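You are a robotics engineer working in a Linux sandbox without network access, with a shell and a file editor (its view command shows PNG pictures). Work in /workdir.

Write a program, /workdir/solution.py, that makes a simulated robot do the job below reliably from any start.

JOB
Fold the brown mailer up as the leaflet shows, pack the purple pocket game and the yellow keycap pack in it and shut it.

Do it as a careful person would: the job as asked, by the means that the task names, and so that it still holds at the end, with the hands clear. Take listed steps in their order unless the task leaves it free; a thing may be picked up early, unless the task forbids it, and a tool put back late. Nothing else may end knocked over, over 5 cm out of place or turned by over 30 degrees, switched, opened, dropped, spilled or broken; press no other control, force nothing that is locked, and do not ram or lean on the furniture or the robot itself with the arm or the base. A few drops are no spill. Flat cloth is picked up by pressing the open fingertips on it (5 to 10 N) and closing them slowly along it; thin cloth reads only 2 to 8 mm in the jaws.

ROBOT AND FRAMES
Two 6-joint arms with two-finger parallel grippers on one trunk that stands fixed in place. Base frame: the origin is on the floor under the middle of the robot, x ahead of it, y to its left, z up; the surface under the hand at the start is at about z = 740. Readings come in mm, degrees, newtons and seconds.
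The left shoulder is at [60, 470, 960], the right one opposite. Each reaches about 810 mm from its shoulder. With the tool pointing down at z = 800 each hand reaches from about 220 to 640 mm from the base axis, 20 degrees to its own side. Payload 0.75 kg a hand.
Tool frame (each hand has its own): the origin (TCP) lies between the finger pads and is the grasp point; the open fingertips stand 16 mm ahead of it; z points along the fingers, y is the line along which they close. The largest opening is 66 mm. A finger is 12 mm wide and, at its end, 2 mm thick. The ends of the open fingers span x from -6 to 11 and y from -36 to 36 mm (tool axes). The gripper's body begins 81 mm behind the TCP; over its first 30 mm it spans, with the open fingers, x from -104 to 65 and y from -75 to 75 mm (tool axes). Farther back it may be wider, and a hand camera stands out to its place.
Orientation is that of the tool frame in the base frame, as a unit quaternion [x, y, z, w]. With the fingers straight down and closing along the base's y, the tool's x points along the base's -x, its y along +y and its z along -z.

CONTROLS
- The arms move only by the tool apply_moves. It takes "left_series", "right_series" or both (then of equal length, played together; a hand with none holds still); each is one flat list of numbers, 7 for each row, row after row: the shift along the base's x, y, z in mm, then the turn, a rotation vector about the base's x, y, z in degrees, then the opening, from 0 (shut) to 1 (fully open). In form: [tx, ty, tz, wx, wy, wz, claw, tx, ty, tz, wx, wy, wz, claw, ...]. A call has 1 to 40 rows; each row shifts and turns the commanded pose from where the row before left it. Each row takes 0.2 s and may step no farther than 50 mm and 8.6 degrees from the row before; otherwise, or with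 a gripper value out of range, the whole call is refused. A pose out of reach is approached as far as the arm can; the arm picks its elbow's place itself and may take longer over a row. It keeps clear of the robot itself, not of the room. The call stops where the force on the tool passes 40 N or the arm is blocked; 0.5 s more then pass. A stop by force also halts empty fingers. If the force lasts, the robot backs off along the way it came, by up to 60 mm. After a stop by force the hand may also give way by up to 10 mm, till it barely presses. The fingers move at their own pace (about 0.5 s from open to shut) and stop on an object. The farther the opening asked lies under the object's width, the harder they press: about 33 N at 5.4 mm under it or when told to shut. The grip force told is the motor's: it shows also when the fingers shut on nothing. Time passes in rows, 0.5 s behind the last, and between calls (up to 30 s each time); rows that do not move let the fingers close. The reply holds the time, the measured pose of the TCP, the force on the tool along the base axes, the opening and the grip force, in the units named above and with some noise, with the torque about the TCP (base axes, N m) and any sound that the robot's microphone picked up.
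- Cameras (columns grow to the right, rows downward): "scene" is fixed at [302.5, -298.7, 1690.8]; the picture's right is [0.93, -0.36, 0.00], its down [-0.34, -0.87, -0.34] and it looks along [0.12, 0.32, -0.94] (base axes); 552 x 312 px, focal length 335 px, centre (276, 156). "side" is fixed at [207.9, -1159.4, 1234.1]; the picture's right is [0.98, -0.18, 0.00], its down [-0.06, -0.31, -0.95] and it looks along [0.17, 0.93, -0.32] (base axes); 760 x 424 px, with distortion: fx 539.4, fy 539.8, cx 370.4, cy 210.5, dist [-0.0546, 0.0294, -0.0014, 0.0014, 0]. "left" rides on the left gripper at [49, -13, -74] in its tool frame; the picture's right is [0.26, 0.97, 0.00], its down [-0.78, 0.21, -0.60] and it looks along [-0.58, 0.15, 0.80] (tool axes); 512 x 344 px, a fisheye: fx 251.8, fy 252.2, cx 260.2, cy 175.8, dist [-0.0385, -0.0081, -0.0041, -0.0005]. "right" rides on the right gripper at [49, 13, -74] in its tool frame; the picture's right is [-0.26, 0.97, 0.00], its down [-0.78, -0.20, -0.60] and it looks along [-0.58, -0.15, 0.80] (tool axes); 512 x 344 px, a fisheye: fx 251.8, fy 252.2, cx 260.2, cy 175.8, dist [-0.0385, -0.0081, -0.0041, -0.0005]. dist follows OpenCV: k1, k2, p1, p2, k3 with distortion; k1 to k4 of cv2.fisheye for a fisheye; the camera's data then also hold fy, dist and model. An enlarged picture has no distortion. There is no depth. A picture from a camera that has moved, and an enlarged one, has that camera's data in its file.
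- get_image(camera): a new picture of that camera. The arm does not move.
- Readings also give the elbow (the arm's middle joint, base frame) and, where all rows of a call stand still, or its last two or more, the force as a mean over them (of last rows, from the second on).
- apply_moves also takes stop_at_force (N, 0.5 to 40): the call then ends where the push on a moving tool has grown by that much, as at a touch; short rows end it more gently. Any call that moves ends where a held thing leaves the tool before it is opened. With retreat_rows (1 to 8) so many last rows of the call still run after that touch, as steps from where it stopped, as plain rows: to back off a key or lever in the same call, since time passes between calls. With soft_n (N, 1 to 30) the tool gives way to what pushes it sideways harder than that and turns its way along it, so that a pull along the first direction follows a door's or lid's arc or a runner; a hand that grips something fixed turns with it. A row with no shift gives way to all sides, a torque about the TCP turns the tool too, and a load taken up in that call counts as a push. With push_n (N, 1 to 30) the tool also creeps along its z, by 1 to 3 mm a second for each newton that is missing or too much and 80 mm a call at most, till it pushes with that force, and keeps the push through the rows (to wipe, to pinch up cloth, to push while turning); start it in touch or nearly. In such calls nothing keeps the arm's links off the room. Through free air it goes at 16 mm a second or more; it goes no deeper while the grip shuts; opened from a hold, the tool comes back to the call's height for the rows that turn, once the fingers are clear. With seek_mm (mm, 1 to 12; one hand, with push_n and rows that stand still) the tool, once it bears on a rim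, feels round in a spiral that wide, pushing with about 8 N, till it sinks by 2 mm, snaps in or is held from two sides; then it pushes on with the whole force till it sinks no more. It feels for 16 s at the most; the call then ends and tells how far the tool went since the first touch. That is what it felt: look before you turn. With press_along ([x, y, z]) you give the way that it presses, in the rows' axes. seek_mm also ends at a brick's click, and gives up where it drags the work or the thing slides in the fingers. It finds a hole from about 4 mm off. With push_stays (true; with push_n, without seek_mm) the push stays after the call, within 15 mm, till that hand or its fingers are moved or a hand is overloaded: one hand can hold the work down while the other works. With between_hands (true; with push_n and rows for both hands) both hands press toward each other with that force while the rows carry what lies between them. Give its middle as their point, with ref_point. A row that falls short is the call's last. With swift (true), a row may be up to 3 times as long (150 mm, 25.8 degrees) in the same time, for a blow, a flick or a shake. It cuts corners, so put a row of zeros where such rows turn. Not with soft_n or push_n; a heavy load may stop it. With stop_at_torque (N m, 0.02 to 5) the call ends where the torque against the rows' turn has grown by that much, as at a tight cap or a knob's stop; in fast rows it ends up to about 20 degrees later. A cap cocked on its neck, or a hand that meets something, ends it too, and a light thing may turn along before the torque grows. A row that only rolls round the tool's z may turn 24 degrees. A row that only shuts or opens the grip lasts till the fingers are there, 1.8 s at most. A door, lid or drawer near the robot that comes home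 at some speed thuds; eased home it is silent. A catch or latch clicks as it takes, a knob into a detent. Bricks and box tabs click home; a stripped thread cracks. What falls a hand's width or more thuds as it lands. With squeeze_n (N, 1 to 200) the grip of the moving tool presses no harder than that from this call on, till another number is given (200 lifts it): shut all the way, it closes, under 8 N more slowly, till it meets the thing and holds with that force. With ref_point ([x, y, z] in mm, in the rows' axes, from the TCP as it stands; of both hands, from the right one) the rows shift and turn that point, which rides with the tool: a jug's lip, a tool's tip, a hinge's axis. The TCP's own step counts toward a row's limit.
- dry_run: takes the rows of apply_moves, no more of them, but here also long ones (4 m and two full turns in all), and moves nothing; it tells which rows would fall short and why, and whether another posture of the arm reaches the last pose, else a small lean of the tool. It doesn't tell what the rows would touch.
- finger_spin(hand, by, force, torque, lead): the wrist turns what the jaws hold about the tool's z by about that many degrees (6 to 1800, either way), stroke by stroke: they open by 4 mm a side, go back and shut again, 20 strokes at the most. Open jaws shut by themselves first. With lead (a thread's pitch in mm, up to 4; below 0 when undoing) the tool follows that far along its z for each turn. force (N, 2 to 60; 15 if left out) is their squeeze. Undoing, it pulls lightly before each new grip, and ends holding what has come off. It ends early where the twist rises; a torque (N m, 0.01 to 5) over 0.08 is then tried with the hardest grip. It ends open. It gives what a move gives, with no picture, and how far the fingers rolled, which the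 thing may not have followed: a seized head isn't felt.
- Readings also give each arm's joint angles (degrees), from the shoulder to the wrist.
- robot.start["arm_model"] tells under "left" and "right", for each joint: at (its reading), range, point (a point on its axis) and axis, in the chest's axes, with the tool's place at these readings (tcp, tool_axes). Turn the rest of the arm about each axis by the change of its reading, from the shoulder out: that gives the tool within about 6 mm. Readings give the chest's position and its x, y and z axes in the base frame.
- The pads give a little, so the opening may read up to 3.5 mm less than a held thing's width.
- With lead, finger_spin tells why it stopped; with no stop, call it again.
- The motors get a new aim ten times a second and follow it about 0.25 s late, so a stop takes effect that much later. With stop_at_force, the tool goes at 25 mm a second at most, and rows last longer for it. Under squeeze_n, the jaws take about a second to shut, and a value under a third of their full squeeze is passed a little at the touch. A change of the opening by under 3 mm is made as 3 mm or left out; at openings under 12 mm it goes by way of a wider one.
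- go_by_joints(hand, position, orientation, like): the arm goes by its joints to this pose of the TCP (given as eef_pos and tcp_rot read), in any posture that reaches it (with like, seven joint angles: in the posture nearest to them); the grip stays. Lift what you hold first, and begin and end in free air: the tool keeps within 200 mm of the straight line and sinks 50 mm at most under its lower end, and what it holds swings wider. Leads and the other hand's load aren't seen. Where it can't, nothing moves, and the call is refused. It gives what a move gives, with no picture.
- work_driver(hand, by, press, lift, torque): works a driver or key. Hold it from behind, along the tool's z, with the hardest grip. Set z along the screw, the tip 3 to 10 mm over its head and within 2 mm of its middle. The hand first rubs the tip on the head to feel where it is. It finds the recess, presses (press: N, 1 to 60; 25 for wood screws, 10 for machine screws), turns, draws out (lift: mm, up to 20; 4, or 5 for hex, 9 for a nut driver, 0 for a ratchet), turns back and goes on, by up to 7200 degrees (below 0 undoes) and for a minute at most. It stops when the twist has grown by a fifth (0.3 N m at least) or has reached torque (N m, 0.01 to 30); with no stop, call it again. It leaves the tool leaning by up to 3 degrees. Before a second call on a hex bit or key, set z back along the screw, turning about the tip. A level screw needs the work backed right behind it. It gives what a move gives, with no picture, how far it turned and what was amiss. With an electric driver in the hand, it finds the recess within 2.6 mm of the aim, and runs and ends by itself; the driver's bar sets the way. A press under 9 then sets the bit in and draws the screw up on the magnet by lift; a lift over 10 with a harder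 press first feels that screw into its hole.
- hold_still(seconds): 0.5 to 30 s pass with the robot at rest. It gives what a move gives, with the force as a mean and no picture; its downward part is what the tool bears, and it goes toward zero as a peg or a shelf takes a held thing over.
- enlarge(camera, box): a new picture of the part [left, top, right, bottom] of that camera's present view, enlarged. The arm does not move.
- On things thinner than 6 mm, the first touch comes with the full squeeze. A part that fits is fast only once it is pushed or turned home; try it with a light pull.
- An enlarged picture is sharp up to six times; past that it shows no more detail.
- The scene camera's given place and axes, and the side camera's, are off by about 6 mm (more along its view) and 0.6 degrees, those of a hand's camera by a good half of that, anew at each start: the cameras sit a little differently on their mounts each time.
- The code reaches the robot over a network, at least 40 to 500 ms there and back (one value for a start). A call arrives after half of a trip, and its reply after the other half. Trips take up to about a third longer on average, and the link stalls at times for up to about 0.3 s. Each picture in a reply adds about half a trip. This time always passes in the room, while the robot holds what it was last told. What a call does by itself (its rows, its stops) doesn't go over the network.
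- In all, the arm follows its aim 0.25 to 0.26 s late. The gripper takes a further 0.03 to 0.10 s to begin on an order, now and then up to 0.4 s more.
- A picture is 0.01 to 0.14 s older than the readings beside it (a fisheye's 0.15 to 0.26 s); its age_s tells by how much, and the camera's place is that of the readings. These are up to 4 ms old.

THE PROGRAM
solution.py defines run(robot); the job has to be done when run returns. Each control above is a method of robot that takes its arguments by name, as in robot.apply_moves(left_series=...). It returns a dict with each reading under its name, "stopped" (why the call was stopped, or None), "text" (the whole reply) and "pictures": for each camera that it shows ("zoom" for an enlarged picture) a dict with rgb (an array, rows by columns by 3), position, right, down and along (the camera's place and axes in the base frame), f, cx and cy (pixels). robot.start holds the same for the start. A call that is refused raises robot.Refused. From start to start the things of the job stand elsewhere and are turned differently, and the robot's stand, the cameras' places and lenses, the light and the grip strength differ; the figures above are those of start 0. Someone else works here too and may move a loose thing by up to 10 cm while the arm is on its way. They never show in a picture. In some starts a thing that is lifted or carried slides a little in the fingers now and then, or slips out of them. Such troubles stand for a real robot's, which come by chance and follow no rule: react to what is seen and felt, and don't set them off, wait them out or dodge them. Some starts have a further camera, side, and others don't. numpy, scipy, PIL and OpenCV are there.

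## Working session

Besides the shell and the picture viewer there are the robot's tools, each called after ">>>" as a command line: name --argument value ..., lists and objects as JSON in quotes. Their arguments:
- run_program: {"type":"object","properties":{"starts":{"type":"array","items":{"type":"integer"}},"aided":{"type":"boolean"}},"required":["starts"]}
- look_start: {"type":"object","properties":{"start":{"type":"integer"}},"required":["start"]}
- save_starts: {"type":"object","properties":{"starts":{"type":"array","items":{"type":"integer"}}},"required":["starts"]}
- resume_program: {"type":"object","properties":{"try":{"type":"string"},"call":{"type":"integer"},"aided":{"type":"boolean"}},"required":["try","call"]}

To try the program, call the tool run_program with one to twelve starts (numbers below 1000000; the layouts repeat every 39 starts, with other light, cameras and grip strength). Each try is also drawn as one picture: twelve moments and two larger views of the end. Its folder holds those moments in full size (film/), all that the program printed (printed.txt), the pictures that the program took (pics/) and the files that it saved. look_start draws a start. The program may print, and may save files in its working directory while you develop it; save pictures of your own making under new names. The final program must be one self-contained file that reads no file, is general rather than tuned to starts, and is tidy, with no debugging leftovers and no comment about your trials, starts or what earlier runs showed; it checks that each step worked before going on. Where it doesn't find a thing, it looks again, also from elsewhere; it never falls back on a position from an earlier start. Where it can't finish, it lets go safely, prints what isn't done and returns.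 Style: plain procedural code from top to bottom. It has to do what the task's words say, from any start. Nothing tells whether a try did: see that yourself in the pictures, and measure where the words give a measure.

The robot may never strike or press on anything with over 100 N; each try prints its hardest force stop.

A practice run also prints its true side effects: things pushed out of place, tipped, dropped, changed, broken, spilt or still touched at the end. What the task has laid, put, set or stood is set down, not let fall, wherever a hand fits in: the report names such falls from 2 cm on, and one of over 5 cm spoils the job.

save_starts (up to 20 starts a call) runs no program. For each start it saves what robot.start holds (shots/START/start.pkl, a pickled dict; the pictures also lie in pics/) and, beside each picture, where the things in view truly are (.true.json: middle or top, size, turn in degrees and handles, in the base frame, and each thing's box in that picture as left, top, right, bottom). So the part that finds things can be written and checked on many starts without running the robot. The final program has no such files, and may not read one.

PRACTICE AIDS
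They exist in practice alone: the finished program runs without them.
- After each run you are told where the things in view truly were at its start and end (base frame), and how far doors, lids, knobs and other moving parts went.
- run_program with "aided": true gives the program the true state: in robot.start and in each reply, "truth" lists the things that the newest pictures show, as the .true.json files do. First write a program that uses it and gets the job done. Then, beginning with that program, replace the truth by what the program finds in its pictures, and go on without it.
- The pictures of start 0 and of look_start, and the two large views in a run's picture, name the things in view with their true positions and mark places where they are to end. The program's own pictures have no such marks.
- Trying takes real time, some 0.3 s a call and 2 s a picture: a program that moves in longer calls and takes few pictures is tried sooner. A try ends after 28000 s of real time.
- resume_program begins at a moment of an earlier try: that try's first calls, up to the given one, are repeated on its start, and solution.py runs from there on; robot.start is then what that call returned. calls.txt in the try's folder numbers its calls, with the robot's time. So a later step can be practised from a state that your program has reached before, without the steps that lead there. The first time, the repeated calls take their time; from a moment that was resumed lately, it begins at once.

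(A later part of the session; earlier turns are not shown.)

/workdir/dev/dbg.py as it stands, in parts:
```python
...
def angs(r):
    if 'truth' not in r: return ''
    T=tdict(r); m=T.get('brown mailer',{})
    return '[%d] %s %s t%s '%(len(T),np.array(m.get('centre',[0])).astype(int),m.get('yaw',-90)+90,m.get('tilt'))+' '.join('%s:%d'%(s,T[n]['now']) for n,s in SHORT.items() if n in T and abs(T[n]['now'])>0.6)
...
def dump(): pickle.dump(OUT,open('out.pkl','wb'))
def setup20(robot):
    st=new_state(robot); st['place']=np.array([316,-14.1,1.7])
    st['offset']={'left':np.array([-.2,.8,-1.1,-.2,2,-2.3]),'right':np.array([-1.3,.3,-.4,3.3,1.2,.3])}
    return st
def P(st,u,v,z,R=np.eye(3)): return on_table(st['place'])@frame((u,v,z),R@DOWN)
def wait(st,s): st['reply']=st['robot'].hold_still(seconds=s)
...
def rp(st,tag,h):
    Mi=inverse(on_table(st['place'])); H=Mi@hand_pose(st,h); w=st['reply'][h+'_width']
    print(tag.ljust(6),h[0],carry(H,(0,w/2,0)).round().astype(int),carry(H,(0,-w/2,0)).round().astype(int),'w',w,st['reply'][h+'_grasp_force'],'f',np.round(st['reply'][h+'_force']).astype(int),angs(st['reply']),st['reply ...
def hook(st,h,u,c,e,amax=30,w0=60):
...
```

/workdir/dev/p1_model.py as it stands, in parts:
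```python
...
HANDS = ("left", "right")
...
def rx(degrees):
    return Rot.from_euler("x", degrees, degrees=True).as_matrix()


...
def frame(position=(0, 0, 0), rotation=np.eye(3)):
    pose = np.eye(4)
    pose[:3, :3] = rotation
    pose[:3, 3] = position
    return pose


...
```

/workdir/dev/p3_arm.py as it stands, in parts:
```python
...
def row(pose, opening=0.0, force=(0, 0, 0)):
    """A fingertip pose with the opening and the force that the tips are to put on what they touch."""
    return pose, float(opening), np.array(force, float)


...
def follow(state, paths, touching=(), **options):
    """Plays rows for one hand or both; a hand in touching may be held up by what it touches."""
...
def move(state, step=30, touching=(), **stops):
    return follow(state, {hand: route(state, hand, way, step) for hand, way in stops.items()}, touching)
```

```bash
cd /workdir/dev; cat p1_model.py; cat p3_arm.py; cat p4_moves.py
```

```text
import numpy as np
import cv2
from scipy.spatial.transform import Rotation as Rot

TABLE = 740.0
CARD = 3.0
HANDS = ("left", "right")
SIDE = {"left": 1, "right": -1}


# ---------------------------------------------------------------- geometry

def rx(degrees):
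    return Rot.from_euler("x", degrees, degrees=True).as_matrix()


def ry(degrees):
    return Rot.from_euler("y", degrees, degrees=True).as_matrix()


def rz(degrees):
    return Rot.from_euler("z", degrees, degrees=True).as_matrix()


def turn(vector):
    """Rotation matrix of a rotation vector in degrees."""
    return cv2.Rodrigues(np.radians(np.asarray(vector, float)))[0]


def turn_vector(matrix):
    return np.degrees(Rot.from_matrix(matrix).as_rotvec())


def frame(position=(0, 0, 0), rotation=np.eye(3)):
    pose = np.eye(4)
    pose[:3, :3] = rotation
    pose[:3, 3] = position
    return pose


def hinge(point, axis, degrees):
    rotation = turn(np.asarray(axis, float) * degrees)
    return frame(point - rotation @ point, rotation)


def carry(pose, points):
    return np.asarray(points, float) @ pose[:3, :3].T + pose[:3, 3]


def inverse(pose):
    return frame(-pose[:3, :3].T @ pose[:3, 3], pose[:3, :3].T)


def on_table(place):
    """Frame of a thing that lies on the table at (x, y, yaw)."""
    return frame((place[0], place[1], TABLE), rz(place[2]))


# ---------------------------------------------------------------- the mailer's die-cut
# Mailer frame: u runs from the front wall to the lid, v to the left, z up from the table.

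def make_panels():
    """Name -> (parent, point on the crease, axis of folding, outline in the flat blank)."""
    def both(half):
        return half + [(u, -v) for u, v in half[::-1]]

    def fore_aft(half):
        return half + [(-u, v) for u, v in half[::-1]]

    listed = [
        ("base", None, (0, 0), (1, 0), both([(52.5, 83.2), (-52.5, 83.2)])),
        ("front", "base", (-52.5, 0), (-1, 0),
         both([(-52.5, 80), (-109.5, 80), (-109.5, 10.5), (-103.5, 8.5), (-99.5, 3)])),
        ("back", "base", (52.5, 0), (1, 0), both([(109.5, 80), (52.5, 80)])),
        ("lid", "back", (109.5, 0), (1, 0), both([(211.2, 72.5), (109.5, 72.5)])),
        ("flap", "lid", (211.2, 0), (1, 0),
         both([(261.7, 45), (260, 53.3), (254.3, 61.7), (247.5, 65.8), (241, 67.2), (211.2, 67.2)])),
    ]
    ear = [(107, 80), (105.6, 103.2), (91.5, 127.7), (60, 127.7), (55.3, 123.3), (55.3, 80)]
    for hand, s in SIDE.items():
        for name, parent, crease, outline in (
            ("front ear", "front", 80, [(-u, v) for u, v in ear]),
            ("back ear", "back", 80, ear),
            ("outer", "base", 83.2, fore_aft([(52.5, 83.2), (54, 89), (54, 140.3)])),
            ("top", hand + " outer", 140.3, fore_aft([(49.7, 140.3), (49.4, 147.1)])),
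            ("inner", hand + " top", 147.1,
             fore_aft([(49.4, 147.1), (46.4, 201.7), (38.3, 201.7), (35.5, 204.5), (19.5, 204.5), (16.5, 201.7)])),
            ("wing", "lid", 72.3,
             [(204.5, 72.3), (187.7, 119.5), (155.6, 119.5), (143, 112.4), (131.6, 104), (122.3, 94.8),
              (115.7, 85.3), (112, 76), (111.7, 72.3)]),
        ):
            listed.append((hand + " " + name, parent, (0, s * crease), (0, s), [(u, s * v) for u, v in outline]))
    return {name: (parent, np.array([*point, CARD / 2]), np.cross([*away, 0], [0, 0, 1.0]), np.array(outline, float))
            for name, parent, point, away, outline in listed}


PANELS = make_panels()
SLOTS = [np.array([(u + du, v + dv) for du, dv in ((11, 2.3), (11, -2.3), (-11, -2.3), (-11, 2.3))])
         for u in (27.5, -27.5) for v in (76.6, -76.6)]


def panel_frames(folds):
    """Where each panel lies in the mailer frame, given the creases' angles."""
    frames = {}
    for name, (parent, point, axis, _) in PANELS.items():
        frames[name] = frames[parent] @ hinge(point, axis, folds.get(name, 0.0)) if parent else np.eye(4)
    return frames


def rim_samples(outline, low, high, spacing):
    """Points along both rims of a plate, each with the direction of its edge."""
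    points, tangents = [], []
    for a, b in zip(outline, np.roll(outline, -1, 0)):
        length = np.linalg.norm(b - a)
        count = int(round(length / spacing))
        for k in range(count):
            for z in (low, high):
                points.append([*(a + (b - a) * (k + 0.5) / count), z])
                tangents.append([*((b - a) / length), 0])
    return np.array(points), np.array(tangents)


RIMS = {name: rim_samples(panel[3], 0, CARD, 5.0) for name, panel in PANELS.items()}


# ---------------------------------------------------------------- cameras

def camera_frame(picture):
    axes = np.column_stack([picture["right"], picture["down"], picture["along"]])
    left, _, right = np.linalg.svd(axes)
    return frame(picture["position"], left @ right)


def pixels(picture, local):
    """Pixels of points that are given in the camera's own frame."""
    x, y, z = np.moveaxis(np.asarray(local, float), -1, 0)
    k = picture.get("dist")
    if picture.get("model") == "fisheye":
        radius = np.hypot(x, y) + 1e-9
        angle = np.minimum(np.arctan2(radius, z), 1.45)
        t = angle ** 2
        scale = angle * (1 + t * (k[0] + t * (k[1] + t * (k[2] + t * k[3])))) / radius
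        a, b = x * scale, y * scale
    else:
        z = np.maximum(z, 1.0)
        a, b = x / z, y / z
        if k is not None:
            t = np.minimum(a * a + b * b, 2.0)
            scale = 1 + t * (k[0] + t * (k[1] + t * k[4]))
            a, b = (a * scale + 2 * k[2] * a * b + k[3] * (t + 2 * a * a),
                    b * scale + k[2] * (t + 2 * b * b) + 2 * k[3] * a * b)
    return np.stack([a * picture["f"] + picture["cx"], b * picture.get("fy", picture["f"]) + picture["cy"]], -1)


def sample(image, places):
    places = np.clip(places, -9, 9999).astype(np.float32)
    return cv2.remap(image, places[..., 0], places[..., 1], cv2.INTER_LINEAR)


def tint(rgb):
    """Above zero on card, below zero on the green table, about zero on the grey robot."""
    rgb = rgb.astype(np.float32)
    return (rgb[..., 0] - rgb[..., 1]) / (rgb.sum(-1) + 30)


# ---------------------------------------------------------------- the arms
# A hand's pose is that of its fingertips; "true" joint angles are the readings plus their offsets.

JOINTS = [0, 1, 3, 4, 5, 6]
FRICTION = np.array([0.17, 1.0, 0.38, 0.17, 0.2, 0.21])     # degrees by which a joint trails its aim
STIFFNESS = np.array([43, 265, 227, 78, 37, 10.4])          # N m per radian
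TIP = frame((0, 0, 16))
DOWN = np.diag([-1.0, 1.0, -1.0])
WIDEST = 66.0


def new_state(robot):
    start = robot.start
    state = {"robot": robot, "reply": start, "start": start, "folds": {}}
    for key in ("chain", "offset", "mount", "opening", "command", "doubt", "weight", "last"):
        state[key] = {}
    chest = frame(start["chest position"], np.array(start["chest axes"]).T)
    for hand in HANDS:
        model = start["arm_model"][hand]
        axes = np.array(model["axis"])[JOINTS]
        left, _, right = np.linalg.svd(np.array(model["tool_axes"]).T)
        state["chain"][hand] = {
            "at": np.array(model["at"])[JOINTS], "range": np.array(model["range"])[JOINTS],
            "points": carry(chest, np.array(model["point"])[JOINTS]),
            "axes": axes / np.linalg.norm(axes, axis=1, keepdims=True) @ chest[:3, :3].T,
            "tip": chest @ frame(model["tcp"], left @ right) @ TIP}
        state["offset"][hand] = np.zeros(6)
        state["mount"][hand] = np.zeros(6)
        state["opening"][hand] = WIDEST
        state["weight"][hand] = 1.0
        guess_command(state, hand)
    return state


def forward(chain, angles):
    """Pose of the fingertips, its change per radian of each joint, and the places of the joints."""
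    pose, points, axes = np.eye(4), [], []
    for point, axis, angle in zip(chain["points"], chain["axes"], angles - chain["at"]):
        points.append(pose[:3, :3] @ point + pose[:3, 3])
        axes.append(pose[:3, :3] @ axis)
        pose = pose @ hinge(point, axis, angle)
    pose = pose @ chain["tip"]
    axes, points = np.array(axes), np.array(points)
    return pose, np.vstack([np.cross(axes, pose[:3, 3] - points).T, axes.T]), points


def sag(chain, angles):
    """Degrees by which the arm's weight pulls each joint off its aim."""
    pose, jacobian, points = forward(chain, angles)
    levers = np.tile(27.0 * pose[:3, 2], (6, 1))
    levers[:2] += 1.02 * (points[2] - points[:2])
    levers[:3] += 0.8 * (points[4] - points[:3])
    return np.degrees((jacobian[3:].T * np.cross(levers, [0, 0, -9.81e-3])).sum(1) / STIFFNESS)


def solve_joints(chain, goal, angles):
    """Joint angles for a pose; out of reach the hand leans rather than fall short."""
    weights = np.array([1, 1, 1, 60, 60, 60.0])
    low, high = chain["range"][:, 0] + 4, chain["range"][:, 1] - 4
    low[2] = 26
    angles = np.clip(angles, low, high)
    for _ in range(25):
        pose, jacobian, _ = forward(chain, angles)
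        miss = weights * np.r_[goal[:3, 3] - pose[:3, 3], cv2.Rodrigues(goal[:3, :3] @ pose[:3, :3].T)[0][:, 0]]
        slope = jacobian * weights[:, None]
        for _ in range(2):
            step = np.degrees(np.linalg.solve(slope.T @ slope + 4.0 * np.eye(6), slope.T @ miss))
            slope[:, ((angles <= low) & (step < 0)) | ((angles >= high) & (step > 0))] = 0
        angles = np.clip(angles + step * min(1, 15 / (np.abs(step).max() + 1e-9)), low, high)
        if np.abs(step).max() < 0.01:
            break
    return angles


def read_joints(state, hand):
    return np.array(state["reply"][hand + "_joint angles"], float)[JOINTS]


def hand_pose(state, hand):
    """Where the fingertips truly are."""
    return forward(state["chain"][hand], read_joints(state, hand) + state["offset"][hand])[0]


def guess_command(state, hand):
    """Takes the commanded pose, which no reading tells, to be the one that holds the arm where it is."""
    chain, angles = state["chain"][hand], read_joints(state, hand)
    state["command"][hand] = forward(chain, angles - state["weight"][hand] * sag(chain, angles))[0] @ inverse(TIP)
    state["doubt"][hand] = np.diag(np.array([4, 4, 5, 0.7, 0.7, 0.7, 0.15]) ** 2)
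    state["last"][hand] = None


def learn_command(state, hand, expected, trusted):
    """Kalman step for the commanded pose and the arm's weight, from where a free move has ended."""
    chain, angles = state["chain"][hand], read_joints(state, hand)
    pose, jacobian, _ = forward(chain, angles)
    effect = np.zeros((6, 6))
    effect[:3, :3] = np.eye(3)
    effect[3:, 3:] = np.radians(pose[:3, :3])
    effect[:3, 3:] = np.cross(effect[3:, 3:].T, pose[:3, :3] @ TIP[:3, 3]).T
    slope = np.column_stack([np.degrees(np.linalg.pinv(jacobian) @ effect), sag(chain, angles)])
    noise = np.array([0.12, 0.14, 0.14, 0.2, 0.2, 0.2]) * np.where(trusted, 1, 20)
    noise[[3, 5]] /= max(abs(np.sin(np.radians(angles[4]))), 0.01)
    doubt = state["doubt"][hand] + np.diag(np.array([0.1, 0.1, 0.1, 0.02, 0.02, 0.02, 0]) ** 2)
    spread = slope @ doubt @ slope.T + np.diag(noise ** 2)
    miss = angles - expected
    surprise = miss @ np.linalg.solve(spread, miss) / 15
    gain = doubt @ slope.T @ np.linalg.inv(spread + max(surprise - 1, 0) * np.diag(noise ** 2))
    change, command = gain @ miss, state["command"][hand]
    state["doubt"][hand] = (np.eye(7) - gain @ slope) @ doubt
    state["command"][hand] = frame(command[:3, 3] + change[:3], command[:3, :3] @ turn(change[3:6]))
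    state["weight"][hand] += change[6]


def between(start, goal, count):
    spin = turn_vector(goal[:3, :3] @ start[:3, :3].T)
    return [frame(start[:3, 3] + (goal[:3, 3] - start[:3, 3]) * k / count, turn(spin * k / count) @ start[:3, :3])
            for k in range(1, count + 1)]


def rows_needed(start, goal, step):
    spin = np.linalg.norm(turn_vector(goal[:3, :3] @ start[:3, :3].T))
    return int(max(1, np.ceil(np.linalg.norm(goal[:3, 3] - start[:3, 3]) / step), np.ceil(spin / min(7, step / 2 + 1))))


def row(pose, opening=0.0, force=(0, 0, 0)):
    """A fingertip pose with the opening and the force that the tips are to put on what they touch."""
    return pose, float(opening), np.array(force, float)


def plan_aims(state, hand, path):
    """Joint aims for the rows: each leads its joint by its friction, its weight and the force wanted."""
    chain, offset = state["chain"][hand], state["offset"][hand]
    angles = read_joints(state, hand)
    lead, aims = np.zeros(6), []
    for pose, _, force in path:
        wanted = solve_joints(chain, pose, angles + offset) - offset
        lead = np.clip(lead + 6 * (wanted - angles), -FRICTION, FRICTION)
        angles = wanted
        load = np.degrees(forward(chain, angles + offset)[1][:3].T @ force / 1000 / STIFFNESS)
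        rest = angles + load - state["weight"][hand] * sag(chain, angles)
        aims.append(rest + lead)
    return aims + [aims[-1], aims[-1], rest], angles, np.abs(lead) > 0.99 * FRICTION


def follow(state, paths, touching=(), **options):
    """Plays rows for one hand or both; a hand in touching may be held up by what it touches."""
    count = max(len(path) for path in paths.values())
    paths = {hand: list(path) + [path[-1]] * (count - len(path)) for hand, path in paths.items()}
    plans = {hand: plan_aims(state, hand, path) for hand, path in paths.items()}
    tools = {hand: [state["command"][hand]] + [forward(state["chain"][hand], aim)[0] @ inverse(TIP) for aim in plan[0]]
             for hand, plan in plans.items()}
    rows = {hand: [] for hand in paths}
    for k in range(count + 3):
        steps = {hand: np.r_[tool[k + 1][:3, 3] - tool[k][:3, 3],
                             turn_vector(tool[k + 1][:3, :3] @ tool[k][:3, :3].T)] for hand, tool in tools.items()}
        parts = int(max(max(np.linalg.norm(s[:3]) / 48, np.linalg.norm(s[3:]) / 8.3) for s in steps.values())) + 1
        for hand, step in steps.items():
            rows[hand] += [[*(step / parts), np.clip(paths[hand][min(k, count - 1)][1] / WIDEST, 0, 1)]] * parts
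    for hand, path in paths.items():
        state["opening"][hand] = path[-1][1]
    for first in range(0, len(rows[hand]), 40):
        series = {hand + "_series": np.ravel(rows[hand][first:first + 40]).tolist() for hand in rows}
        state["reply"] = state["robot"].apply_moves(**series, **options)
        if state["reply"]["stopped"]:
            for hand in HANDS:
                guess_command(state, hand)
            return False
    for hand, (_, wanted, moved) in plans.items():
        state["command"][hand] = tools[hand][-1]
        state["last"][hand] = paths[hand][-1]
        if hand not in touching and not paths[hand][-1][2].any():
            learn_command(state, hand, wanted, moved)
    return True


def route(state, hand, stops, step):
    """Rows from where the hand was last sent through the stops, step mm apart."""
    pose, opening, force = state["last"][hand] or row(hand_pose(state, hand), state["opening"][hand])
    path = []
    for goal, goal_opening, goal_force in stops:
        count = rows_needed(pose, goal, step)
        for k, between_pose in enumerate(between(pose, goal, count), 1):
            path.append((between_pose, goal_opening, force + (goal_force - force) * k / count))
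        pose, force = goal, goal_force
    return path


def move(state, step=30, touching=(), **stops):
    return follow(state, {hand: route(state, hand, way, step) for hand, way in stops.items()}, touching)


# ---------------------------------------------------------------- poses in the mailer frame

def lean(hand, outward=0.0, away=0.0, roll=0.0):
    """Tool axes: rolled, then leaning away from the robot and out to the hand's own side (degrees)."""
    return rx(-SIDE[hand] * outward) @ ry(away) @ rz(SIDE[hand] * roll) @ DOWN


def finger_at(point, rotation, opening, toward):
    """Pose that puts one fingertip on the point; the other finger lies toward the given direction."""
    side = np.sign(rotation[:, 1] @ np.asarray(toward, float))
    return frame(np.asarray(point, float) + side * rotation[:, 1] * opening / 2, rotation)


def about_crease(name, angle):
    """Motion of a panel, whose parent lies flat, from flat to that angle."""
    return hinge(PANELS[name][1], PANELS[name][2], angle)
```

```bash
cd /workdir/dev; cat p2_vision.py; cat dbg.py; cat geo.py; cat mk.sh; cat e7.py
```

```text
# ---------------------------------------------------------------- finding the mailer in pictures

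def prepare(picture, camera):
    """A picture with its camera's frame and the colour channel that tells card from table."""
    rgb = cv2.GaussianBlur(picture["rgb"].astype(np.float32), (0, 0), 0.8)
    return {"picture": picture, "camera": camera, "rgb": rgb, "tint": tint(rgb)}


def silhouette(view, to_camera, folds):
    """Mask of the mailer as the camera would see it, at twice the picture's size."""
    height, width = view["tint"].shape
    mask = np.zeros((2 * height, 2 * width), np.uint8)
    for name, pose in panel_frames(folds).items():
        outline = PANELS[name][3]
        steps = np.linspace(0, 1, 6, endpoint=False)[None, :, None]
        dense = (outline[:, None] + (np.roll(outline, -1, 0) - outline)[:, None] * steps).reshape(-1, 2)
        for z in (0, CARD / 2, CARD):
            local = carry(to_camera @ pose, np.column_stack([dense, np.full(len(dense), z)]))
            corners = np.clip(pixels(view["picture"], local), -5000, 5000) * 2 + 0.5
            cv2.fillPoly(mask, [np.round(corners * 8).astype(np.int32)], 1, shift=3)
    if all(abs(angle) < 20 for name, angle in folds.items() if "outer" in name):
        for slot in SLOTS:
            hole = np.ones_like(mask)
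            for z in (0, CARD):
                local = carry(to_camera, np.column_stack([slot, np.full(4, z)]))
                corners = np.clip(pixels(view["picture"], local), -5000, 5000) * 2 + 0.5
                hole &= cv2.fillPoly(np.zeros_like(mask), [np.round(corners * 8).astype(np.int32)], 1, shift=3)
    return mask


def outline_matches(view, to_camera, folds, reach):
    """Pairs points of the model's silhouette with the card-to-table edges near them."""
    picture = view["picture"]
    height, width = view["tint"].shape
    mask = silhouette(view, to_camera, folds)
    names, points, spots, normals = [], [], [], []
    for name, pose in panel_frames(folds).items():
        rim, tangent = RIMS[name]
        local = carry(to_camera @ pose, rim)
        spot = pixels(picture, local)
        along = pixels(picture, carry(to_camera @ pose, rim + tangent)) - spot
        normal = along[:, ::-1] * [1, -1] / (np.linalg.norm(along, axis=1, keepdims=True) + 1e-9)
        covered = [sample(mask, ((spot + normal * d) * 2 + 0.5)[None])[0] > 0 for d in (1.0, 3.0, -1.0, -3.0)]
        outward, inward = ~(covered[0] | covered[1]), ~(covered[2] | covered[3])
        normal[inward] *= -1
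        keep = (outward != inward) & (local[:, 2] > 15)
        keep &= (spot > 3).all(1) & (spot < [width - 4, height - 4]).all(1)
        other = (spot.reshape(-1, 2, 2)[:, ::-1].reshape(-1, 2) - spot)
        keep &= (other * normal).sum(1) <= 0
        names += [name] * int(keep.sum())
        points.append(rim[keep]), spots.append(spot[keep]), normals.append(normal[keep])
    names, points, spots, normals = np.array(names), np.vstack(points), np.vstack(spots), np.vstack(normals)
    if not len(points):
        return names, points, spots, normals, 0
    steps = np.arange(-reach - 3, reach + 3.01, 0.5)
    line = sample(view["tint"], spots[:, None] + normals[:, None] * steps[None, :, None])
    inside, outside = line[:, :-12], line[:, 12:]
    middle, span = view.get("levels", (0.0, 0.16))
    clear = np.minimum(inside - middle, middle - outside) > 0.22 * span
    half = (inside + outside) / 2
    before, after = line[:, 6:-6] - half, line[:, 7:-5] - half
    crossing = clear & (before >= 0) & (after < 0)
    offsets = steps[6:-6] + 0.5 * before / np.where(crossing, before - after, 1)
    best = np.where(crossing, np.abs(offsets), np.inf).argmin(1)
    rows = np.arange(len(best))
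    found = crossing[rows, best]
    targets = spots + normals * offsets[rows, best][:, None]
    return names[found], points[found], targets[found], normals[found], len(found)


def learn_levels(view, to_camera, folds):
    """Tint halfway between card and table in this picture, and the step between them."""
    mask = silhouette(view, to_camera, folds)[::2, ::2]
    near = cv2.dilate(mask, np.ones((41, 41), np.uint8)) > 0
    values = view["tint"][near & (view["rgb"].sum(-1) > 150)]
    if len(values) > 200:
        low, high = np.percentile(values, [8, 88])
        view["levels"] = ((low + high) / 2, max(high - low, 0.09))


def fit_outline(views, pose_of, folds_of, guess, spread, reaches):
    """Least squares of the silhouettes in all views; pose_of(x, k) takes the mailer into camera k."""
    guess, spread = np.array(guess, float), np.array(spread, float)
    x = guess.copy()
    for k, view in enumerate(views):
        learn_levels(view, pose_of(x, k), folds_of(x))
    for reach in reaches:
        matches = [outline_matches(view, pose_of(x, k), folds_of(x), reach) for k, view in enumerate(views)]

        def misses(y):
            frames = panel_frames(folds_of(y))
            parts = [np.zeros(0)]
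            for k, (names, points, targets, normals, _) in enumerate(matches):
                local, to_camera = np.zeros_like(points), pose_of(y, k)
                for name in set(names):
                    local[names == name] = carry(to_camera @ frames[name], points[names == name])
                parts.append(((pixels(views[k]["picture"], local) - targets) * normals).sum(1))
            return np.concatenate(parts)

        miss = misses(x)
        slope = np.column_stack([(misses(x + step) - miss) / 0.02 for step in 0.02 * np.eye(len(x))])
        move, scale = np.zeros(len(x)), max(0.8, reach / 4)
        for _ in range(6):
            weight = 1 / (1 + ((miss + slope @ move) / scale) ** 2) ** 2 / (2 * scale) ** 2
            normal = slope.T @ (slope * weight[:, None]) + np.diag(spread ** -2)
            move = -np.linalg.solve(normal, slope.T @ (weight * miss) + (x - guess) / spread ** 2)
        x = x + move
    close = np.abs(misses(x)) < 1.2
    names = np.concatenate([m[0] for m in matches]).astype(str)
    return {"x": x, "error": np.sqrt(np.diag(np.linalg.inv(normal))), "information": normal,
            "hits": int(close.sum()), "tried": sum(m[4] for m in matches), "names": names[close],
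            "rms": float(np.sqrt(np.mean(misses(x)[close] ** 2))) if close.any() else 9.0}


def top_view(view, centre, half, cell, height):
    """The picture laid out on a level plane: rows along x, columns along y."""
    steps = np.arange(-half, half + cell / 2, cell)
    xs, ys = np.meshgrid(centre[0] + steps, centre[1] + steps, indexing="ij")
    local = carry(inverse(view["camera"]), np.stack([xs, ys, np.full_like(xs, height)], -1))
    spots = pixels(view["picture"], local)
    spots[local[..., 2] < 0.3 * np.linalg.norm(local, axis=-1)] = -9
    return sample(view["rgb"], spots)


def search_blank(view, centre, slack, yaws):
    """Best (x, y, yaw) of the flat blank by its colour, and how much of it was seen (0 to 1)."""
    cell, size = 4.0, 70
    top = top_view(view, centre, slack + size * cell, cell, TABLE + CARD)
    shade = tint(top)
    bright = top.sum(-1) > 120
    middle = np.mean(np.percentile(shade[bright], [15, 92])) if bright.sum() > 100 else 0.0
    votes = (np.clip((shade - middle) / 0.04, -1, 1) * bright).astype(np.float32)
    best = (-np.inf, None)
    for yaw in yaws:
        shape = np.zeros((2 * size + 1,) * 2, np.uint8)
        for panel in PANELS.values():
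            corners = (panel[3] @ rz(yaw)[:2, :2].T / cell + size)[:, ::-1]
            cv2.fillPoly(shape, [np.round(corners * 8).astype(np.int32)], 1, shift=3)
        stencil = 2.0 * shape - cv2.dilate(shape, np.ones((11, 11), np.uint8))
        scores = cv2.matchTemplate(votes, stencil.astype(np.float32), cv2.TM_CCORR) / np.abs(stencil).sum()
        row, column = np.unravel_index(scores.argmax(), scores.shape)
        if scores[row, column] > best[0]:
            place = (centre[0] - slack + row * cell, centre[1] - slack + column * cell, yaw)
            best = (float(scores[row, column]), np.array(place, float))
    return best[1], best[0]


import pickle
OUT={}
def tdict(r):
    t=r['truth']; t=t if isinstance(t,list) else t['things']
    return {x['name'].replace('brown mailer ',''):x for x in t}
SHORT={'front wall':'F','back wall':'B','lid':'L','tuck flap':'T'}
for _h in('left','right'):
    for _n,_s in(('front ear','fe'),('back ear','be'),('outer wall','o'),('wall top','t'),('inner wall','i'),('lid wing','w')): SHORT[_h+' '+_n]=_h[0]+_s
def angs(r):
    if 'truth' not in r: return ''
    T=tdict(r); m=T.get('brown mailer',{})
    return '[%d] %s %s t%s '%(len(T),np.array(m.get('centre',[0])).astype(int),m.get('yaw',-90)+90,m.get('tilt'))+' '.join('%s:%d'%(s,T[n]['now']) for n,s in SHORT.items() if n in T and abs(T[n]['now'])>0.6)
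def trueplace(r):
    T=tdict(r); m=T['brown mailer']
    return np.array([*m['centre'][:2],m['yaw']+90.])
def rep(st,tag):
    Mi=inverse(on_table(st['place']))
    print(tag.ljust(8),*[h[0].upper()+str(carry(Mi,hand_pose(st,h)[:3,3]).round().astype(int))+'f'+str(np.round(st['reply'][h+'_force']).astype(int)) for h in HANDS],angs(st['reply']),'STOP '+st['reply']['stopped'][:60] if st['reply']['stopped'] else '')
def snap(st,tag,cam='scene',at=(0,0,30),half=220):
    if cam in HANDS:
        OUT[tag]=st['robot'].get_image(camera=cam)['pictures'][cam]; return
    c=st['start']['pictures'][cam]; loc=carry(inverse(camera_frame(c))@on_table(st['place']),at); u=pixels(c,loc); H,W=c['rgb'].shape[:2]
    w=half*c['f']/np.linalg.norm(loc); h=w*H/W; u=np.clip(u,[w,h],[W-w,H-h])
    OUT[tag]=st['robot'].enlarge(camera=cam,box=[int(u[0]-w),int(u[1]-h),int(u[0]+w),int(u[1]+h)])['pictures']['zoom']
def dump(): pickle.dump(OUT,open('out.pkl','wb'))
def setup20(robot):
    st=new_state(robot); st['place']=np.array([316,-14.1,1.7])
    st['offset']={'left':np.array([-.2,.8,-1.1,-.2,2,-2.3]),'right':np.array([-1.3,.3,-.4,3.3,1.2,.3])}
    return st
def P(st,u,v,z,R=np.eye(3)): return on_table(st['place'])@frame((u,v,z),R@DOWN)
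def wait(st,s): st['reply']=st['robot'].hold_still(seconds=s)
np.set_printoptions(suppress=True,linewidth=200)
def rp(st,tag,h):
    Mi=inverse(on_table(st['place'])); H=Mi@hand_pose(st,h); w=st['reply'][h+'_width']
    print(tag.ljust(6),h[0],carry(H,(0,w/2,0)).round().astype(int),carry(H,(0,-w/2,0)).round().astype(int),'w',w,st['reply'][h+'_grasp_force'],'f',np.round(st['reply'][h+'_force']).astype(int),angs(st['reply']),st['reply']['stopped'] or '')
def hook(st,h,u,c,e,amax=30,w0=60):
    s=SIDE[h]; robot=st['robot']
    def A(v,z,a,w,F=(0,0,0),w2=None): return row(P(st,u,s*v,z,rx(s*a))@frame((0,s*w/2,0)),w if w2 is None else w2,F)
    v=e+4.5-w0
    move(st,**{h:[A(v,30,-1.9,w0)]}); move(st,5,**{h:[A(v,10,-1.9,w0)]})
    move(st,3,HANDS,**{h:[A(v,2,-1.9,w0),A(v,2,-1.9,w0,(0,0,-12))]})
    follow(st,{h:[A(v,2,-1.9,w0,(0,0,-12),w0-20)]*4},HANDS,squeeze_n=5); rp(st,'shut',h)
    w=st['reply'][h+'_width']; v=v+(w0-w)/2
    follow(st,{h:[A(v,2,a,w,(0,0,-8),w0-25) for a in np.linspace(-1.9,amax,10)[1:]]},HANDS); rp(st,'hook',h)
    follow(st,{h:[A(v,2,amax,w,(0,0,0),66),A(v,8,amax,w,(0,0,0),66),A(v,25,amax,w,(0,0,0),66)]},HANDS,squeeze_n=200); rp(st,'open',h)
import pickle,sys,glob,itertools
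from scipy.spatial import ConvexHull,cKDTree
for _f in sorted(glob.glob('/workdir/dev/p[0-9]_*.py')): exec(open(_f).read())
np.set_printoptions(suppress=True,linewidth=200,precision=1)
def box(x,y,d): return np.array([(a,b,-c) for a in x for b in y for c in d],float)
def pieces(hand,w):
    P={}
    for s in (1,-1):
        v=[]
        for d,xl,xh,yi,yo in ((0,-5,7,0,1.5),(56,-23,24,4.4,26),(76,-30,30,6,28),(95,-30,30,7,28)):
            v+=[(x,s*(w/2+y),-d) for x in(xl,xh) for y in(yi,yo)]
        P['f%+d'%s]=np.array(v,float)
    P['rail']=np.vstack([box((-31,31),(-25,25),(95,114)),box((-18,18),(-74,74),(95,114))])
    c=-13*SIDE[hand]
    P['cam']=box((43,65),(c-10,c+10),(86,106)); P['stalk']=box((25,50),(c-4,c+4),(96,106))
    P['prop']=box((-90,-25),(-15,15),(120,152))
    P['house']=np.vstack([box((-104,-80),(-22,22),(100,150)),box((-130,-100),(-22,22),(115,160))])
    P['base']=box((-32,32),(-32,32),(114,216))
    return P
def cloud(V,step=7):
    h=ConvexHull(V); out=[]
    for s in h.simplices:
        a,b,c=V[s]; n=int(max(np.linalg.norm(a-b),np.linalg.norm(a-c),np.linalg.norm(b-c))/step)+1
        out+=[a+(b-a)*i/n+(c-a)*j/n for i in range(n+1) for j in range(n+1-i)]
    out=np.array(out); _,k=np.unique(np.round(out/(step*.6)),axis=0,return_index=True); return np.vstack([V,out[k]])
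_C={}
def hand_cloud(hand,w):
    if hand not in _C:
        P=pieces(hand,0); cl={k:cloud(v,4 if k[0]=='f' else 9) for k,v in P.items()}
        _C[hand]=(np.vstack(list(cl.values())),np.concatenate([[k]*len(v) for k,v in cl.items()]))
    p,n=_C[hand]; p=p.copy(); p[n=='f+1',1]+=w/2; p[n=='f-1',1]-=w/2; return p,n
def panel_dist(pts,name,pose):
    L=carry(inverse(pose),pts); O=PANELS[name][3]; a=O[None]; e=(np.roll(O,-1,0)-O)[None]; d=L[:,None,:2]-a
    t=np.clip((d*e).sum(-1)/(e*e).sum(-1),0,1); dist=np.linalg.norm(d-t[...,None]*e,axis=-1).min(1)
    cr=((d[...,1]<0)!=(d[...,1]-e[...,1]<0))&(d[...,0]<e[...,0]*d[...,1]/np.where(e[...,1]==0,1e-9,e[...,1]))
    dist[cr.sum(1)%2==1]=0
    return np.hypot(dist,np.maximum(np.abs(L[:,2]-1.5)-1.5,0))
class _R: start=pickle.load(open('/workdir/shots/20/start.pkl','rb'))
ST=new_state(_R)
def joints(hand,pose,q=None):
    ch=ST['chain'][hand]; q=read_joints(ST,hand) if q is None else q
    for _ in range(3): q=solve_joints(ch,pose,q)
    T,_,pts=forward(ch,q); return q,np.linalg.norm(T[:3,3]-pose[:3,3])+np.linalg.norm(turn_vector(T[:3,:3]@pose[:3,:3].T)),pts
def arm_cloud(hand,pose,w,q=None):
    q,err,pts=joints(hand,pose,q); p,n=hand_cloud(hand,w)
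    return q,err,carry(pose,p),n,np.linspace(pts[2],pts[4],16)
def check(M,folds,poses,skip=(),tipskip=14):
    """poses: hand->(pose in base, opening). returns dict of clearances"""
    out={}; A={}
    for h,(pose,w) in poses.items():
        q,err,p,n,fore=A[h]=arm_cloud(h,pose,w); loc=hand_cloud(h,w)[0]; far=loc[:,2]<-tipskip
        out[h[0]+' ik']=round(err,1); out[h[0]+' q']=q.round().astype(int).tolist()
        out[h[0]+' table']=round(p[far,2].min()-TABLE)
        out[h[0]+' beam']=round(np.hypot(np.maximum(p[:,0]-178,0),np.maximum(p[:,2]-833,0)).min())
        near=[]
        for name,f in panel_frames(folds).items():
            if name in skip or abs(f[2,2]-1)<1e-6 and abs(f[2,3])<1e-6: continue
            d=panel_dist(p[far],name,M@f); k=d.argmin(); near.append((round(d[k]),name,str(n[far][k])))
        out[h[0]+' near']=sorted(near)[:3]
    if len(A)==2:
        a,b=A['left'],A['right']; t=cKDTree(b[2])
        out['hands']=round(min(t.query(a[2])[0].min(),t.query(a[4])[0].min()-35,cKDTree(a[2]).query(b[4])[0].min()-35,cKDTree(a[4]).query(b[4])[0].min()-70))
    return out
def draw(M,folds,poses,views=((0,0),(90,0),(0,90)),scale=.9,size=(400,330),title=''):
    ims=[]
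    for az,el in views:
        R=np.array([[0,-1,0],[0,0,-1],[1,0,0.]])@ry(-el)@rz(-az); c=M[:3,3]+[0,0,100]
        im=np.full((size[1],size[0],3),255,np.uint8); items=[]
        for name,f in panel_frames(folds).items():
            O=PANELS[name][3]; V=carry(M@f,np.vstack([np.c_[O,0*O[:,0]],np.c_[O,0*O[:,0]+3]])); sh=.6+.4*abs((M@f)[:3,2]@[.3,.5,.8]); items.append((V,(110*sh,170*sh,220*sh)))
        items.append((np.array([(x,y,z) for x in(100,178) for y in(-300,300) for z in(760,833)],float),(215,215,215)))
        for h,(pose,w) in poses.items():
            for k,V in pieces(h,w).items(): items.append((carry(pose,V),(200,120,90) if h=='left' else (90,160,90)))
            pts=joints(h,pose)[2]; items.append((np.vstack([p+box((-25,25),(-25,25),(-25,25)) for p in(pts[2],pts[4])]),(170,170,170)))
        for V,col in sorted(items,key=lambda it:-((it[0].mean(0)-c)@R.T)[2]):
            uv=(((V-c)@R.T)[:,:2]*scale+np.array(size)/2).astype(np.int32); H=cv2.convexHull(uv); o=im.copy(); cv2.fillConvexPoly(o,H,col); im=cv2.addWeighted(o,.6,im,.4,0); cv2.polylines(im,[H],True,(40,40,40),1,cv2.LINE_AA)
        cv2.putText(im,title,(4,14),0,.45,(0,0,255),1); ims.append(im)
    return np.hstack(ims)
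#!/bin/bash
cd /workdir; cat dev/p[0-9]_*.py dev/dbg.py "$@" > solution.py; python3 -m py_compile solution.py
def run(robot):
    st=setup20(robot)
    move(st,right=[row(frame((300,-450,1000),DOWN))])
    for k,(R,w) in enumerate(((np.eye(3),0),(rz(90),66),(rz(45),30))):
        T=frame((330,130,800),R@DOWN); move(st,left=[row(T,w)])
        snap(st,'s%d'%k,'side',carry(inverse(on_table(st['place'])),T[:3,3]+[0,0,100]),230); OUT['p%d'%k]=(hand_pose(st,'left'),w)
    # how close may the hands come to the beam and each other
    move(st,left=[row(frame((300,200,900),DOWN))])
    for x in (260,250,240,230,220):
        for z in (790,):
            move(st,10,left=[row(frame((x,100,z-35),DOWN))]); print(x,(hand_pose(st,'left')[:3,3]).round(),st['reply']['text'].split('chest axes')[1][60:260])
    move(st,left=[row(frame((330,120,800),DOWN))],right=[row(frame((330,-120,800),DOWN))])
    for y in (95,88,82,78,74):
        move(st,5,left=[row(frame((330,y,800),DOWN))],right=[row(frame((330,-y,800),DOWN))]); print(y,hand_pose(st,'left')[:3,3].round(),hand_pose(st,'right')[:3,3].round(),st['reply']['stopped'],st['reply']['text'][:100].split('clock')[0],st['reply']['text'].split('chest axes')[1][60:260])
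    dump()
```

View /workdir/start0/pics/000_side.png

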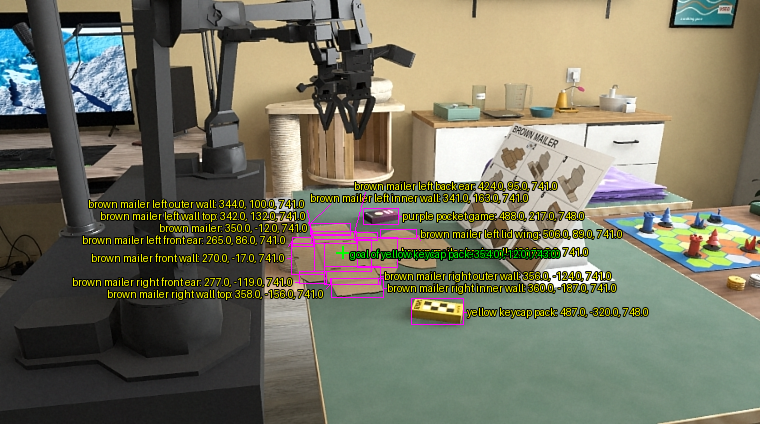

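View /workdir/start0/pics/000_scene.png

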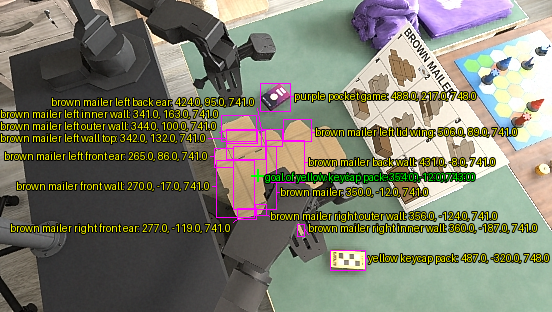

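```bash
cd /workdir; cat dev/e6.py; cat dev/mont.py; ls runs; ls runs/016*; cat shots/20/pics/*scene*.true.json | head -c 5000
```

```text
def run(robot):
    st=setup20(robot); p=lambda *a: P(st,*a)
    try:
        move(st,left=[row(p(0,420,260))],right=[row(p(0,-420,260))]); robot.get_image(camera='scene')
        RL=rx(-25)
        move(st,left=[row(p(76,55,30,RL))]); move(st,5,left=[row(p(76,55,10,RL))])
        move(st,3,HANDS,left=[row(p(76,55,2,RL)),row(p(76,55,2,RL),0,(0,0,-15))]); rp(st,'hold','left')
        h='right'; hook(st,h,76,80,127.7,35)
        def B(r,psi,a,w=50): return row(p(76,-80-r*np.cos(np.radians(psi)),1.5+r*np.sin(np.radians(psi)),rx(a))@frame((0,w/2,0)),w)
        def way(*k,n=8): return [B(*x) for a,b in zip(k,k[1:]) for x in np.linspace(a,b,n+1)[1:]]
        move(st,20,right=[B(70,30,0),B(62,12,50)]); move(st,4,right=[B(56,1.5,50)]); rp(st,'low',h)
        follow(st,{h:way((56,1.5,50),(43,3,50),n=5)},HANDS); rp(st,'in',h)
        follow(st,{h:way((43,3,50),(38,35,50),(32,60,40))},HANDS); rp(st,'60',h)
        follow(st,{h:way((32,60,40),(38,15,55))},HANDS); rp(st,'back',h)
        follow(st,{h:way((38,15,55),(32,60,40),(32,90,20))},HANDS); rp(st,'90',h)
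        follow(st,{h:way((32,90,20),(36,30,50))},HANDS); rp(st,'back',h)
        follow(st,{h:way((36,30,50),(32,90,20),(32,120,10))},HANDS); rp(st,'120',h); snap(st,'a')
        follow(st,{h:way((32,120,10),(34,45,40))},HANDS); rp(st,'back',h)
        wait(st,20); rp(st,'20s',h)
        follow(st,{h:way((34,45,40),(32,120,10))},HANDS); rp(st,'120',h)
        wait(st,20)
        follow(st,{h:way((32,120,10),(34,45,40))},HANDS); rp(st,'held',h)
        follow(st,{h:way((34,45,40),(32,120,10),(32,150,10))},HANDS); rp(st,'150',h)
        follow(st,{h:way((32,150,10),(34,55,30))},HANDS); rp(st,'back',h)
        wait(st,20); rp(st,'20s',h); rp(st,'L','left')
    finally: dump()
import pickle,numpy as np,cv2,sys,glob
d=sorted(glob.glob('/workdir/runs/*'))[-1] if sys.argv[1]=='last' else glob.glob('/workdir/runs/%s_*'%sys.argv[1])[0]
o=pickle.load(open(d+'/out.pkl','rb'))
nc=int(sys.argv[2]); w=int(sys.argv[3]); keys=sys.argv[4:] or [k for k in o if isinstance(o[k],dict) and 'rgb' in o[k]]
ims=[]
for k in keys:
    im=o[k]['rgb']; h=int(w*0.6); s=min(w/im.shape[1],h/im.shape[0]); im=cv2.resize(im,None,fx=s,fy=s,interpolation=cv2.INTER_AREA)
    c=np.zeros((h,w,3),np.uint8); c[:im.shape[0],:im.shape[1]]=im[:h,:w]
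    cv2.putText(c,k,(4,16),0,0.55,(255,0,0),2); ims.append(c)
while len(ims)%nc: ims.append(0*ims[0])
cv2.imwrite('/workdir/dev/m.png',np.vstack([np.hstack(ims[i:i+nc]) for i in range(0,len(ims),nc)])[:,:,::-1])
003_start10
004_start10
005_start10
006_start20
007_start20
007_start37
008_start10
008_start20
009_start20
010_start20
011_start20
012_start20
013_start20
014_start20
015_start20
016_start20
017_start20
calls.txt
film
film.png
out.pkl
pics
printed.txt
solution.py
{"time_s": 0.0, "things": [{"name": "brown mailer", "centre": [316.0, -14.0, 741.0], "size": [166.0, 105.0, 3.0], "yaw": -88.0, "tilt": 0, "foot_top_z": [740.0, 743.0], "box": [249, 156, 307, 204]}, {"name": "purple pocket game", "centre": [437.0, 232.0, 748.0], "size": [56.0, 82.0, 17.0], "yaw": 35.0, "tilt": 0, "foot_top_z": [740.0, 757.0]}, {"name": "brown mailer inside", "top": [320.0, -14.0, 743.0], "size": [122.0, 78.0], "yaw": -88.0}, {"name": "yellow keycap pack", "centre": [402.0, -379.0, 748.0], "size": [44.0, 90.0, 17.0], "yaw": -41.0, "tilt": 0, "foot_top_z": [740.0, 757.0], "box": [379, 187, 405, 218]}, {"name": "brown mailer left outer wall", "centre": [313.0, 98.0, 741.0], "moves": "turns", "axis": [1.0, 0.03, 0.0], "pivot": [313.0, 69.0, 741.0], "now": -0.0, "shut_open": [90.0, 0.0], "box": [233, 149, 262, 184]}, {"name": "brown mailer left wall top", "centre": [312.0, 130.0, 741.0], "moves": "turns", "axis": [1.0, 0.03, 0.0], "pivot": [312.0, 126.0, 741.0], "now": 0.0, "shut_open": [90.0, 0.0], "box": [232, 149, 245, 176]}, {"name": "brown mailer left inner wall", "centre": [311.0, 161.0, 741.0], "handles": [[310.0, 181.0, 741.0]], "moves": "turns", "axis": [1.0, 0.03, 0.0], "pivot": [311.0, 133.0, 741.0], "now": 0.0, "shut_open": [90.0, 0.0], "box": [217, 144, 244, 176]}, {"name": "brown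 mailer left back ear", "centre": [392.0, 91.0, 741.0], "handles": [[388.0, 108.0, 741.0]], "moves": "turns", "axis": [1.0, 0.03, 0.0], "pivot": [395.0, 68.0, 741.0], "now": 0.0, "shut_open": [90.0, 0.0], "box": [250, 139, 269, 155]}, {"name": "brown mailer right inner wall", "centre": [321.0, -189.0, 741.0], "handles": [[322.0, -210.0, 741.0]], "moves": "turns", "axis": [-1.0, -0.03, 0.0], "pivot": [320.0, -161.0, 741.0], "now": 0.0, "shut_open": [90.0, 0.0], "box": [314, 183, 340, 217]}, {"name": "brown mailer left front ear", "centre": [233.0, 86.0, 741.0], "handles": [[237.0, 104.0, 741.0]], "moves": "turns", "axis": [1.0, 0.03, 0.0], "pivot": [232.0, 63.0, 741.0], "now": -0.0, "shut_open": [90.0, 0.0], "box": [231, 180, 249, 200]}, {"name": "brown mailer right wall top", "centre": [320.0, -158.0, 741.0], "moves": "turns", "axis": [-1.0, -0.03, 0.0], "pivot": [320.0, -154.0, 741.0], "now": 0.0, "shut_open": [90.0, 0.0], "box": [312, 182, 325, 211]}, {"name": "brown mailer right back ear", "centre": [399.0, -115.0, 741.0], "handles": [[395.0, -132.0, 741.0]], "moves": "turns", "axis": [-1.0, -0.03, 0.0], "pivot": [400.0, -92.0, 741.0], "now": 0.0, "shut_open": [90.0, 0.0], "box": [307, 160, 324, 179]}, {"name": "brown mailer back wall", "centre": [397.0, -12.0, 741.0], "moves": "turns", "axis": [0.03, -1.0, 0.0], "pivot": [368.0, -13.0, 741.0], "now": -0.0, "shut_open": [90.0, 0.0], "box": [263, 141, 313, 174]}, {"name": "brown mailer left lid wing", "centre": [474.0, 83.0, 741.0], "handles": [[484.0, 103.0, 741.0]], "moves": "turns", "axis": [1.0, 0.03, 0.0], "pivot": [472.0, 63.0, 741.0], "now": 0.0, "shut_open": [90.0, 0.0], "box": [265, 117, 282, 141]}, {"name": "brown mailer right outer wall", "centre": [319.0, -126.0, 741.0], "moves": "turns", "axis": [-1.0, -0.03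, 0.0], "pivot": [318.0, -97.0, 741.0], "now": -0.0, "shut_open": [90.0, 0.0], "box": [296, 175, 324, 211]}, {"name": "brown mailer right lid wing", "centre": [480.0, -102.0, 741.0], "handles": [[491.0, -121.0, 741.0]], "moves": "turns", "axis": [-1.0, -0.03, 0.0], "pivot": [477.0, -81.0, 741.0], "now": 0.0, "shut_open": [90.0, 0.0], "box": [311, 134, 332, 158]}]}
```

```bash
cd /workdir/dev; cat >> dbg.py <<'EOF'
import glob,os
class Count:
    def __init__(s,robot,n=0): s.r=robot; s.n=n; s.start=robot.start; s.Refused=robot.Refused
    def __getattr__(s,name):
        f=getattr(s.r,name)
        def g(**k):
            s.n+=1; return f(**k)
        return g
def ck(st,name):
    d={k:v for k,v in st.items() if k!='robot'}; d['ncalls']=st['robot'].n
    pickle.dump(d,open('ck_%s.pkl'%name,'wb')); print('CK',name,st['robot'].n,'t',st['reply'].get('clock'))
def load(robot,runno,name):
    st=pickle.load(open(glob.glob('/workdir/runs/%s_*'%runno)[0]+'/ck_%s.pkl'%name,'rb')); st['robot']=Count(robot,st['ncalls']); return st
EOF
cat > e8.py <<'EOF'
def run(robot):
    robot=Count(robot); st=setup20(robot); p=lambda *a: P(st,*a)
    try:
        move(st,left=[row(p(0,420,260))],right=[row(p(0,-420,260))]); robot.get_image(camera='scene')
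        RL=rx(-25)
        move(st,left=[row(p(76,55,30,RL))]); move(st,5,left=[row(p(76,55,10,RL))])
        move(st,3,HANDS,left=[row(p(76,55,2,RL)),row(p(76,55,2,RL),0,(0,0,-15))]); rp(st,'hold','left')
        h='right'; hook(st,h,76,80,127.7,35)
        def B(r,psi,a,w=50): return row(p(76,-80-r*np.cos(np.radians(psi)),1.5+r*np.sin(np.radians(psi)),rx(a))@frame((0,w/2,0)),w)
        def way(*k,n=8): return [B(*x) for a,b in zip(k,k[1:]) for x in np.linspace(a,b,n+1)[1:]]
        move(st,20,right=[B(70,30,0),B(62,12,50)]); move(st,4,right=[B(56,1.5,50)]); rp(st,'low',h)
        follow(st,{h:way((56,1.5,50),(43,3,50),n=5)},HANDS); rp(st,'in',h)
        follow(st,{h:way((43,3,50),(38,35,50),(32,60,40))},HANDS); rp(st,'60',h)
        ck(st,'a')
        for t in (0,5,10,15,30,60,120):
            follow(st,{h:way((32,60,40),(32,90,20),(32,112,10))},HANDS); a=angs(st['reply']).split()[-1]
            while t>0: wait(st,min(t,30)); t-=30
            follow(st,{h:way((32,112,10),(34,45,40))},HANDS); print(a,angs(st['reply']).split()[-1],st['reply']['clock'])
    finally: dump()
EOF
cd /workdir; bash dev/mk.sh dev/e8.py
```

```text
(no output)
```

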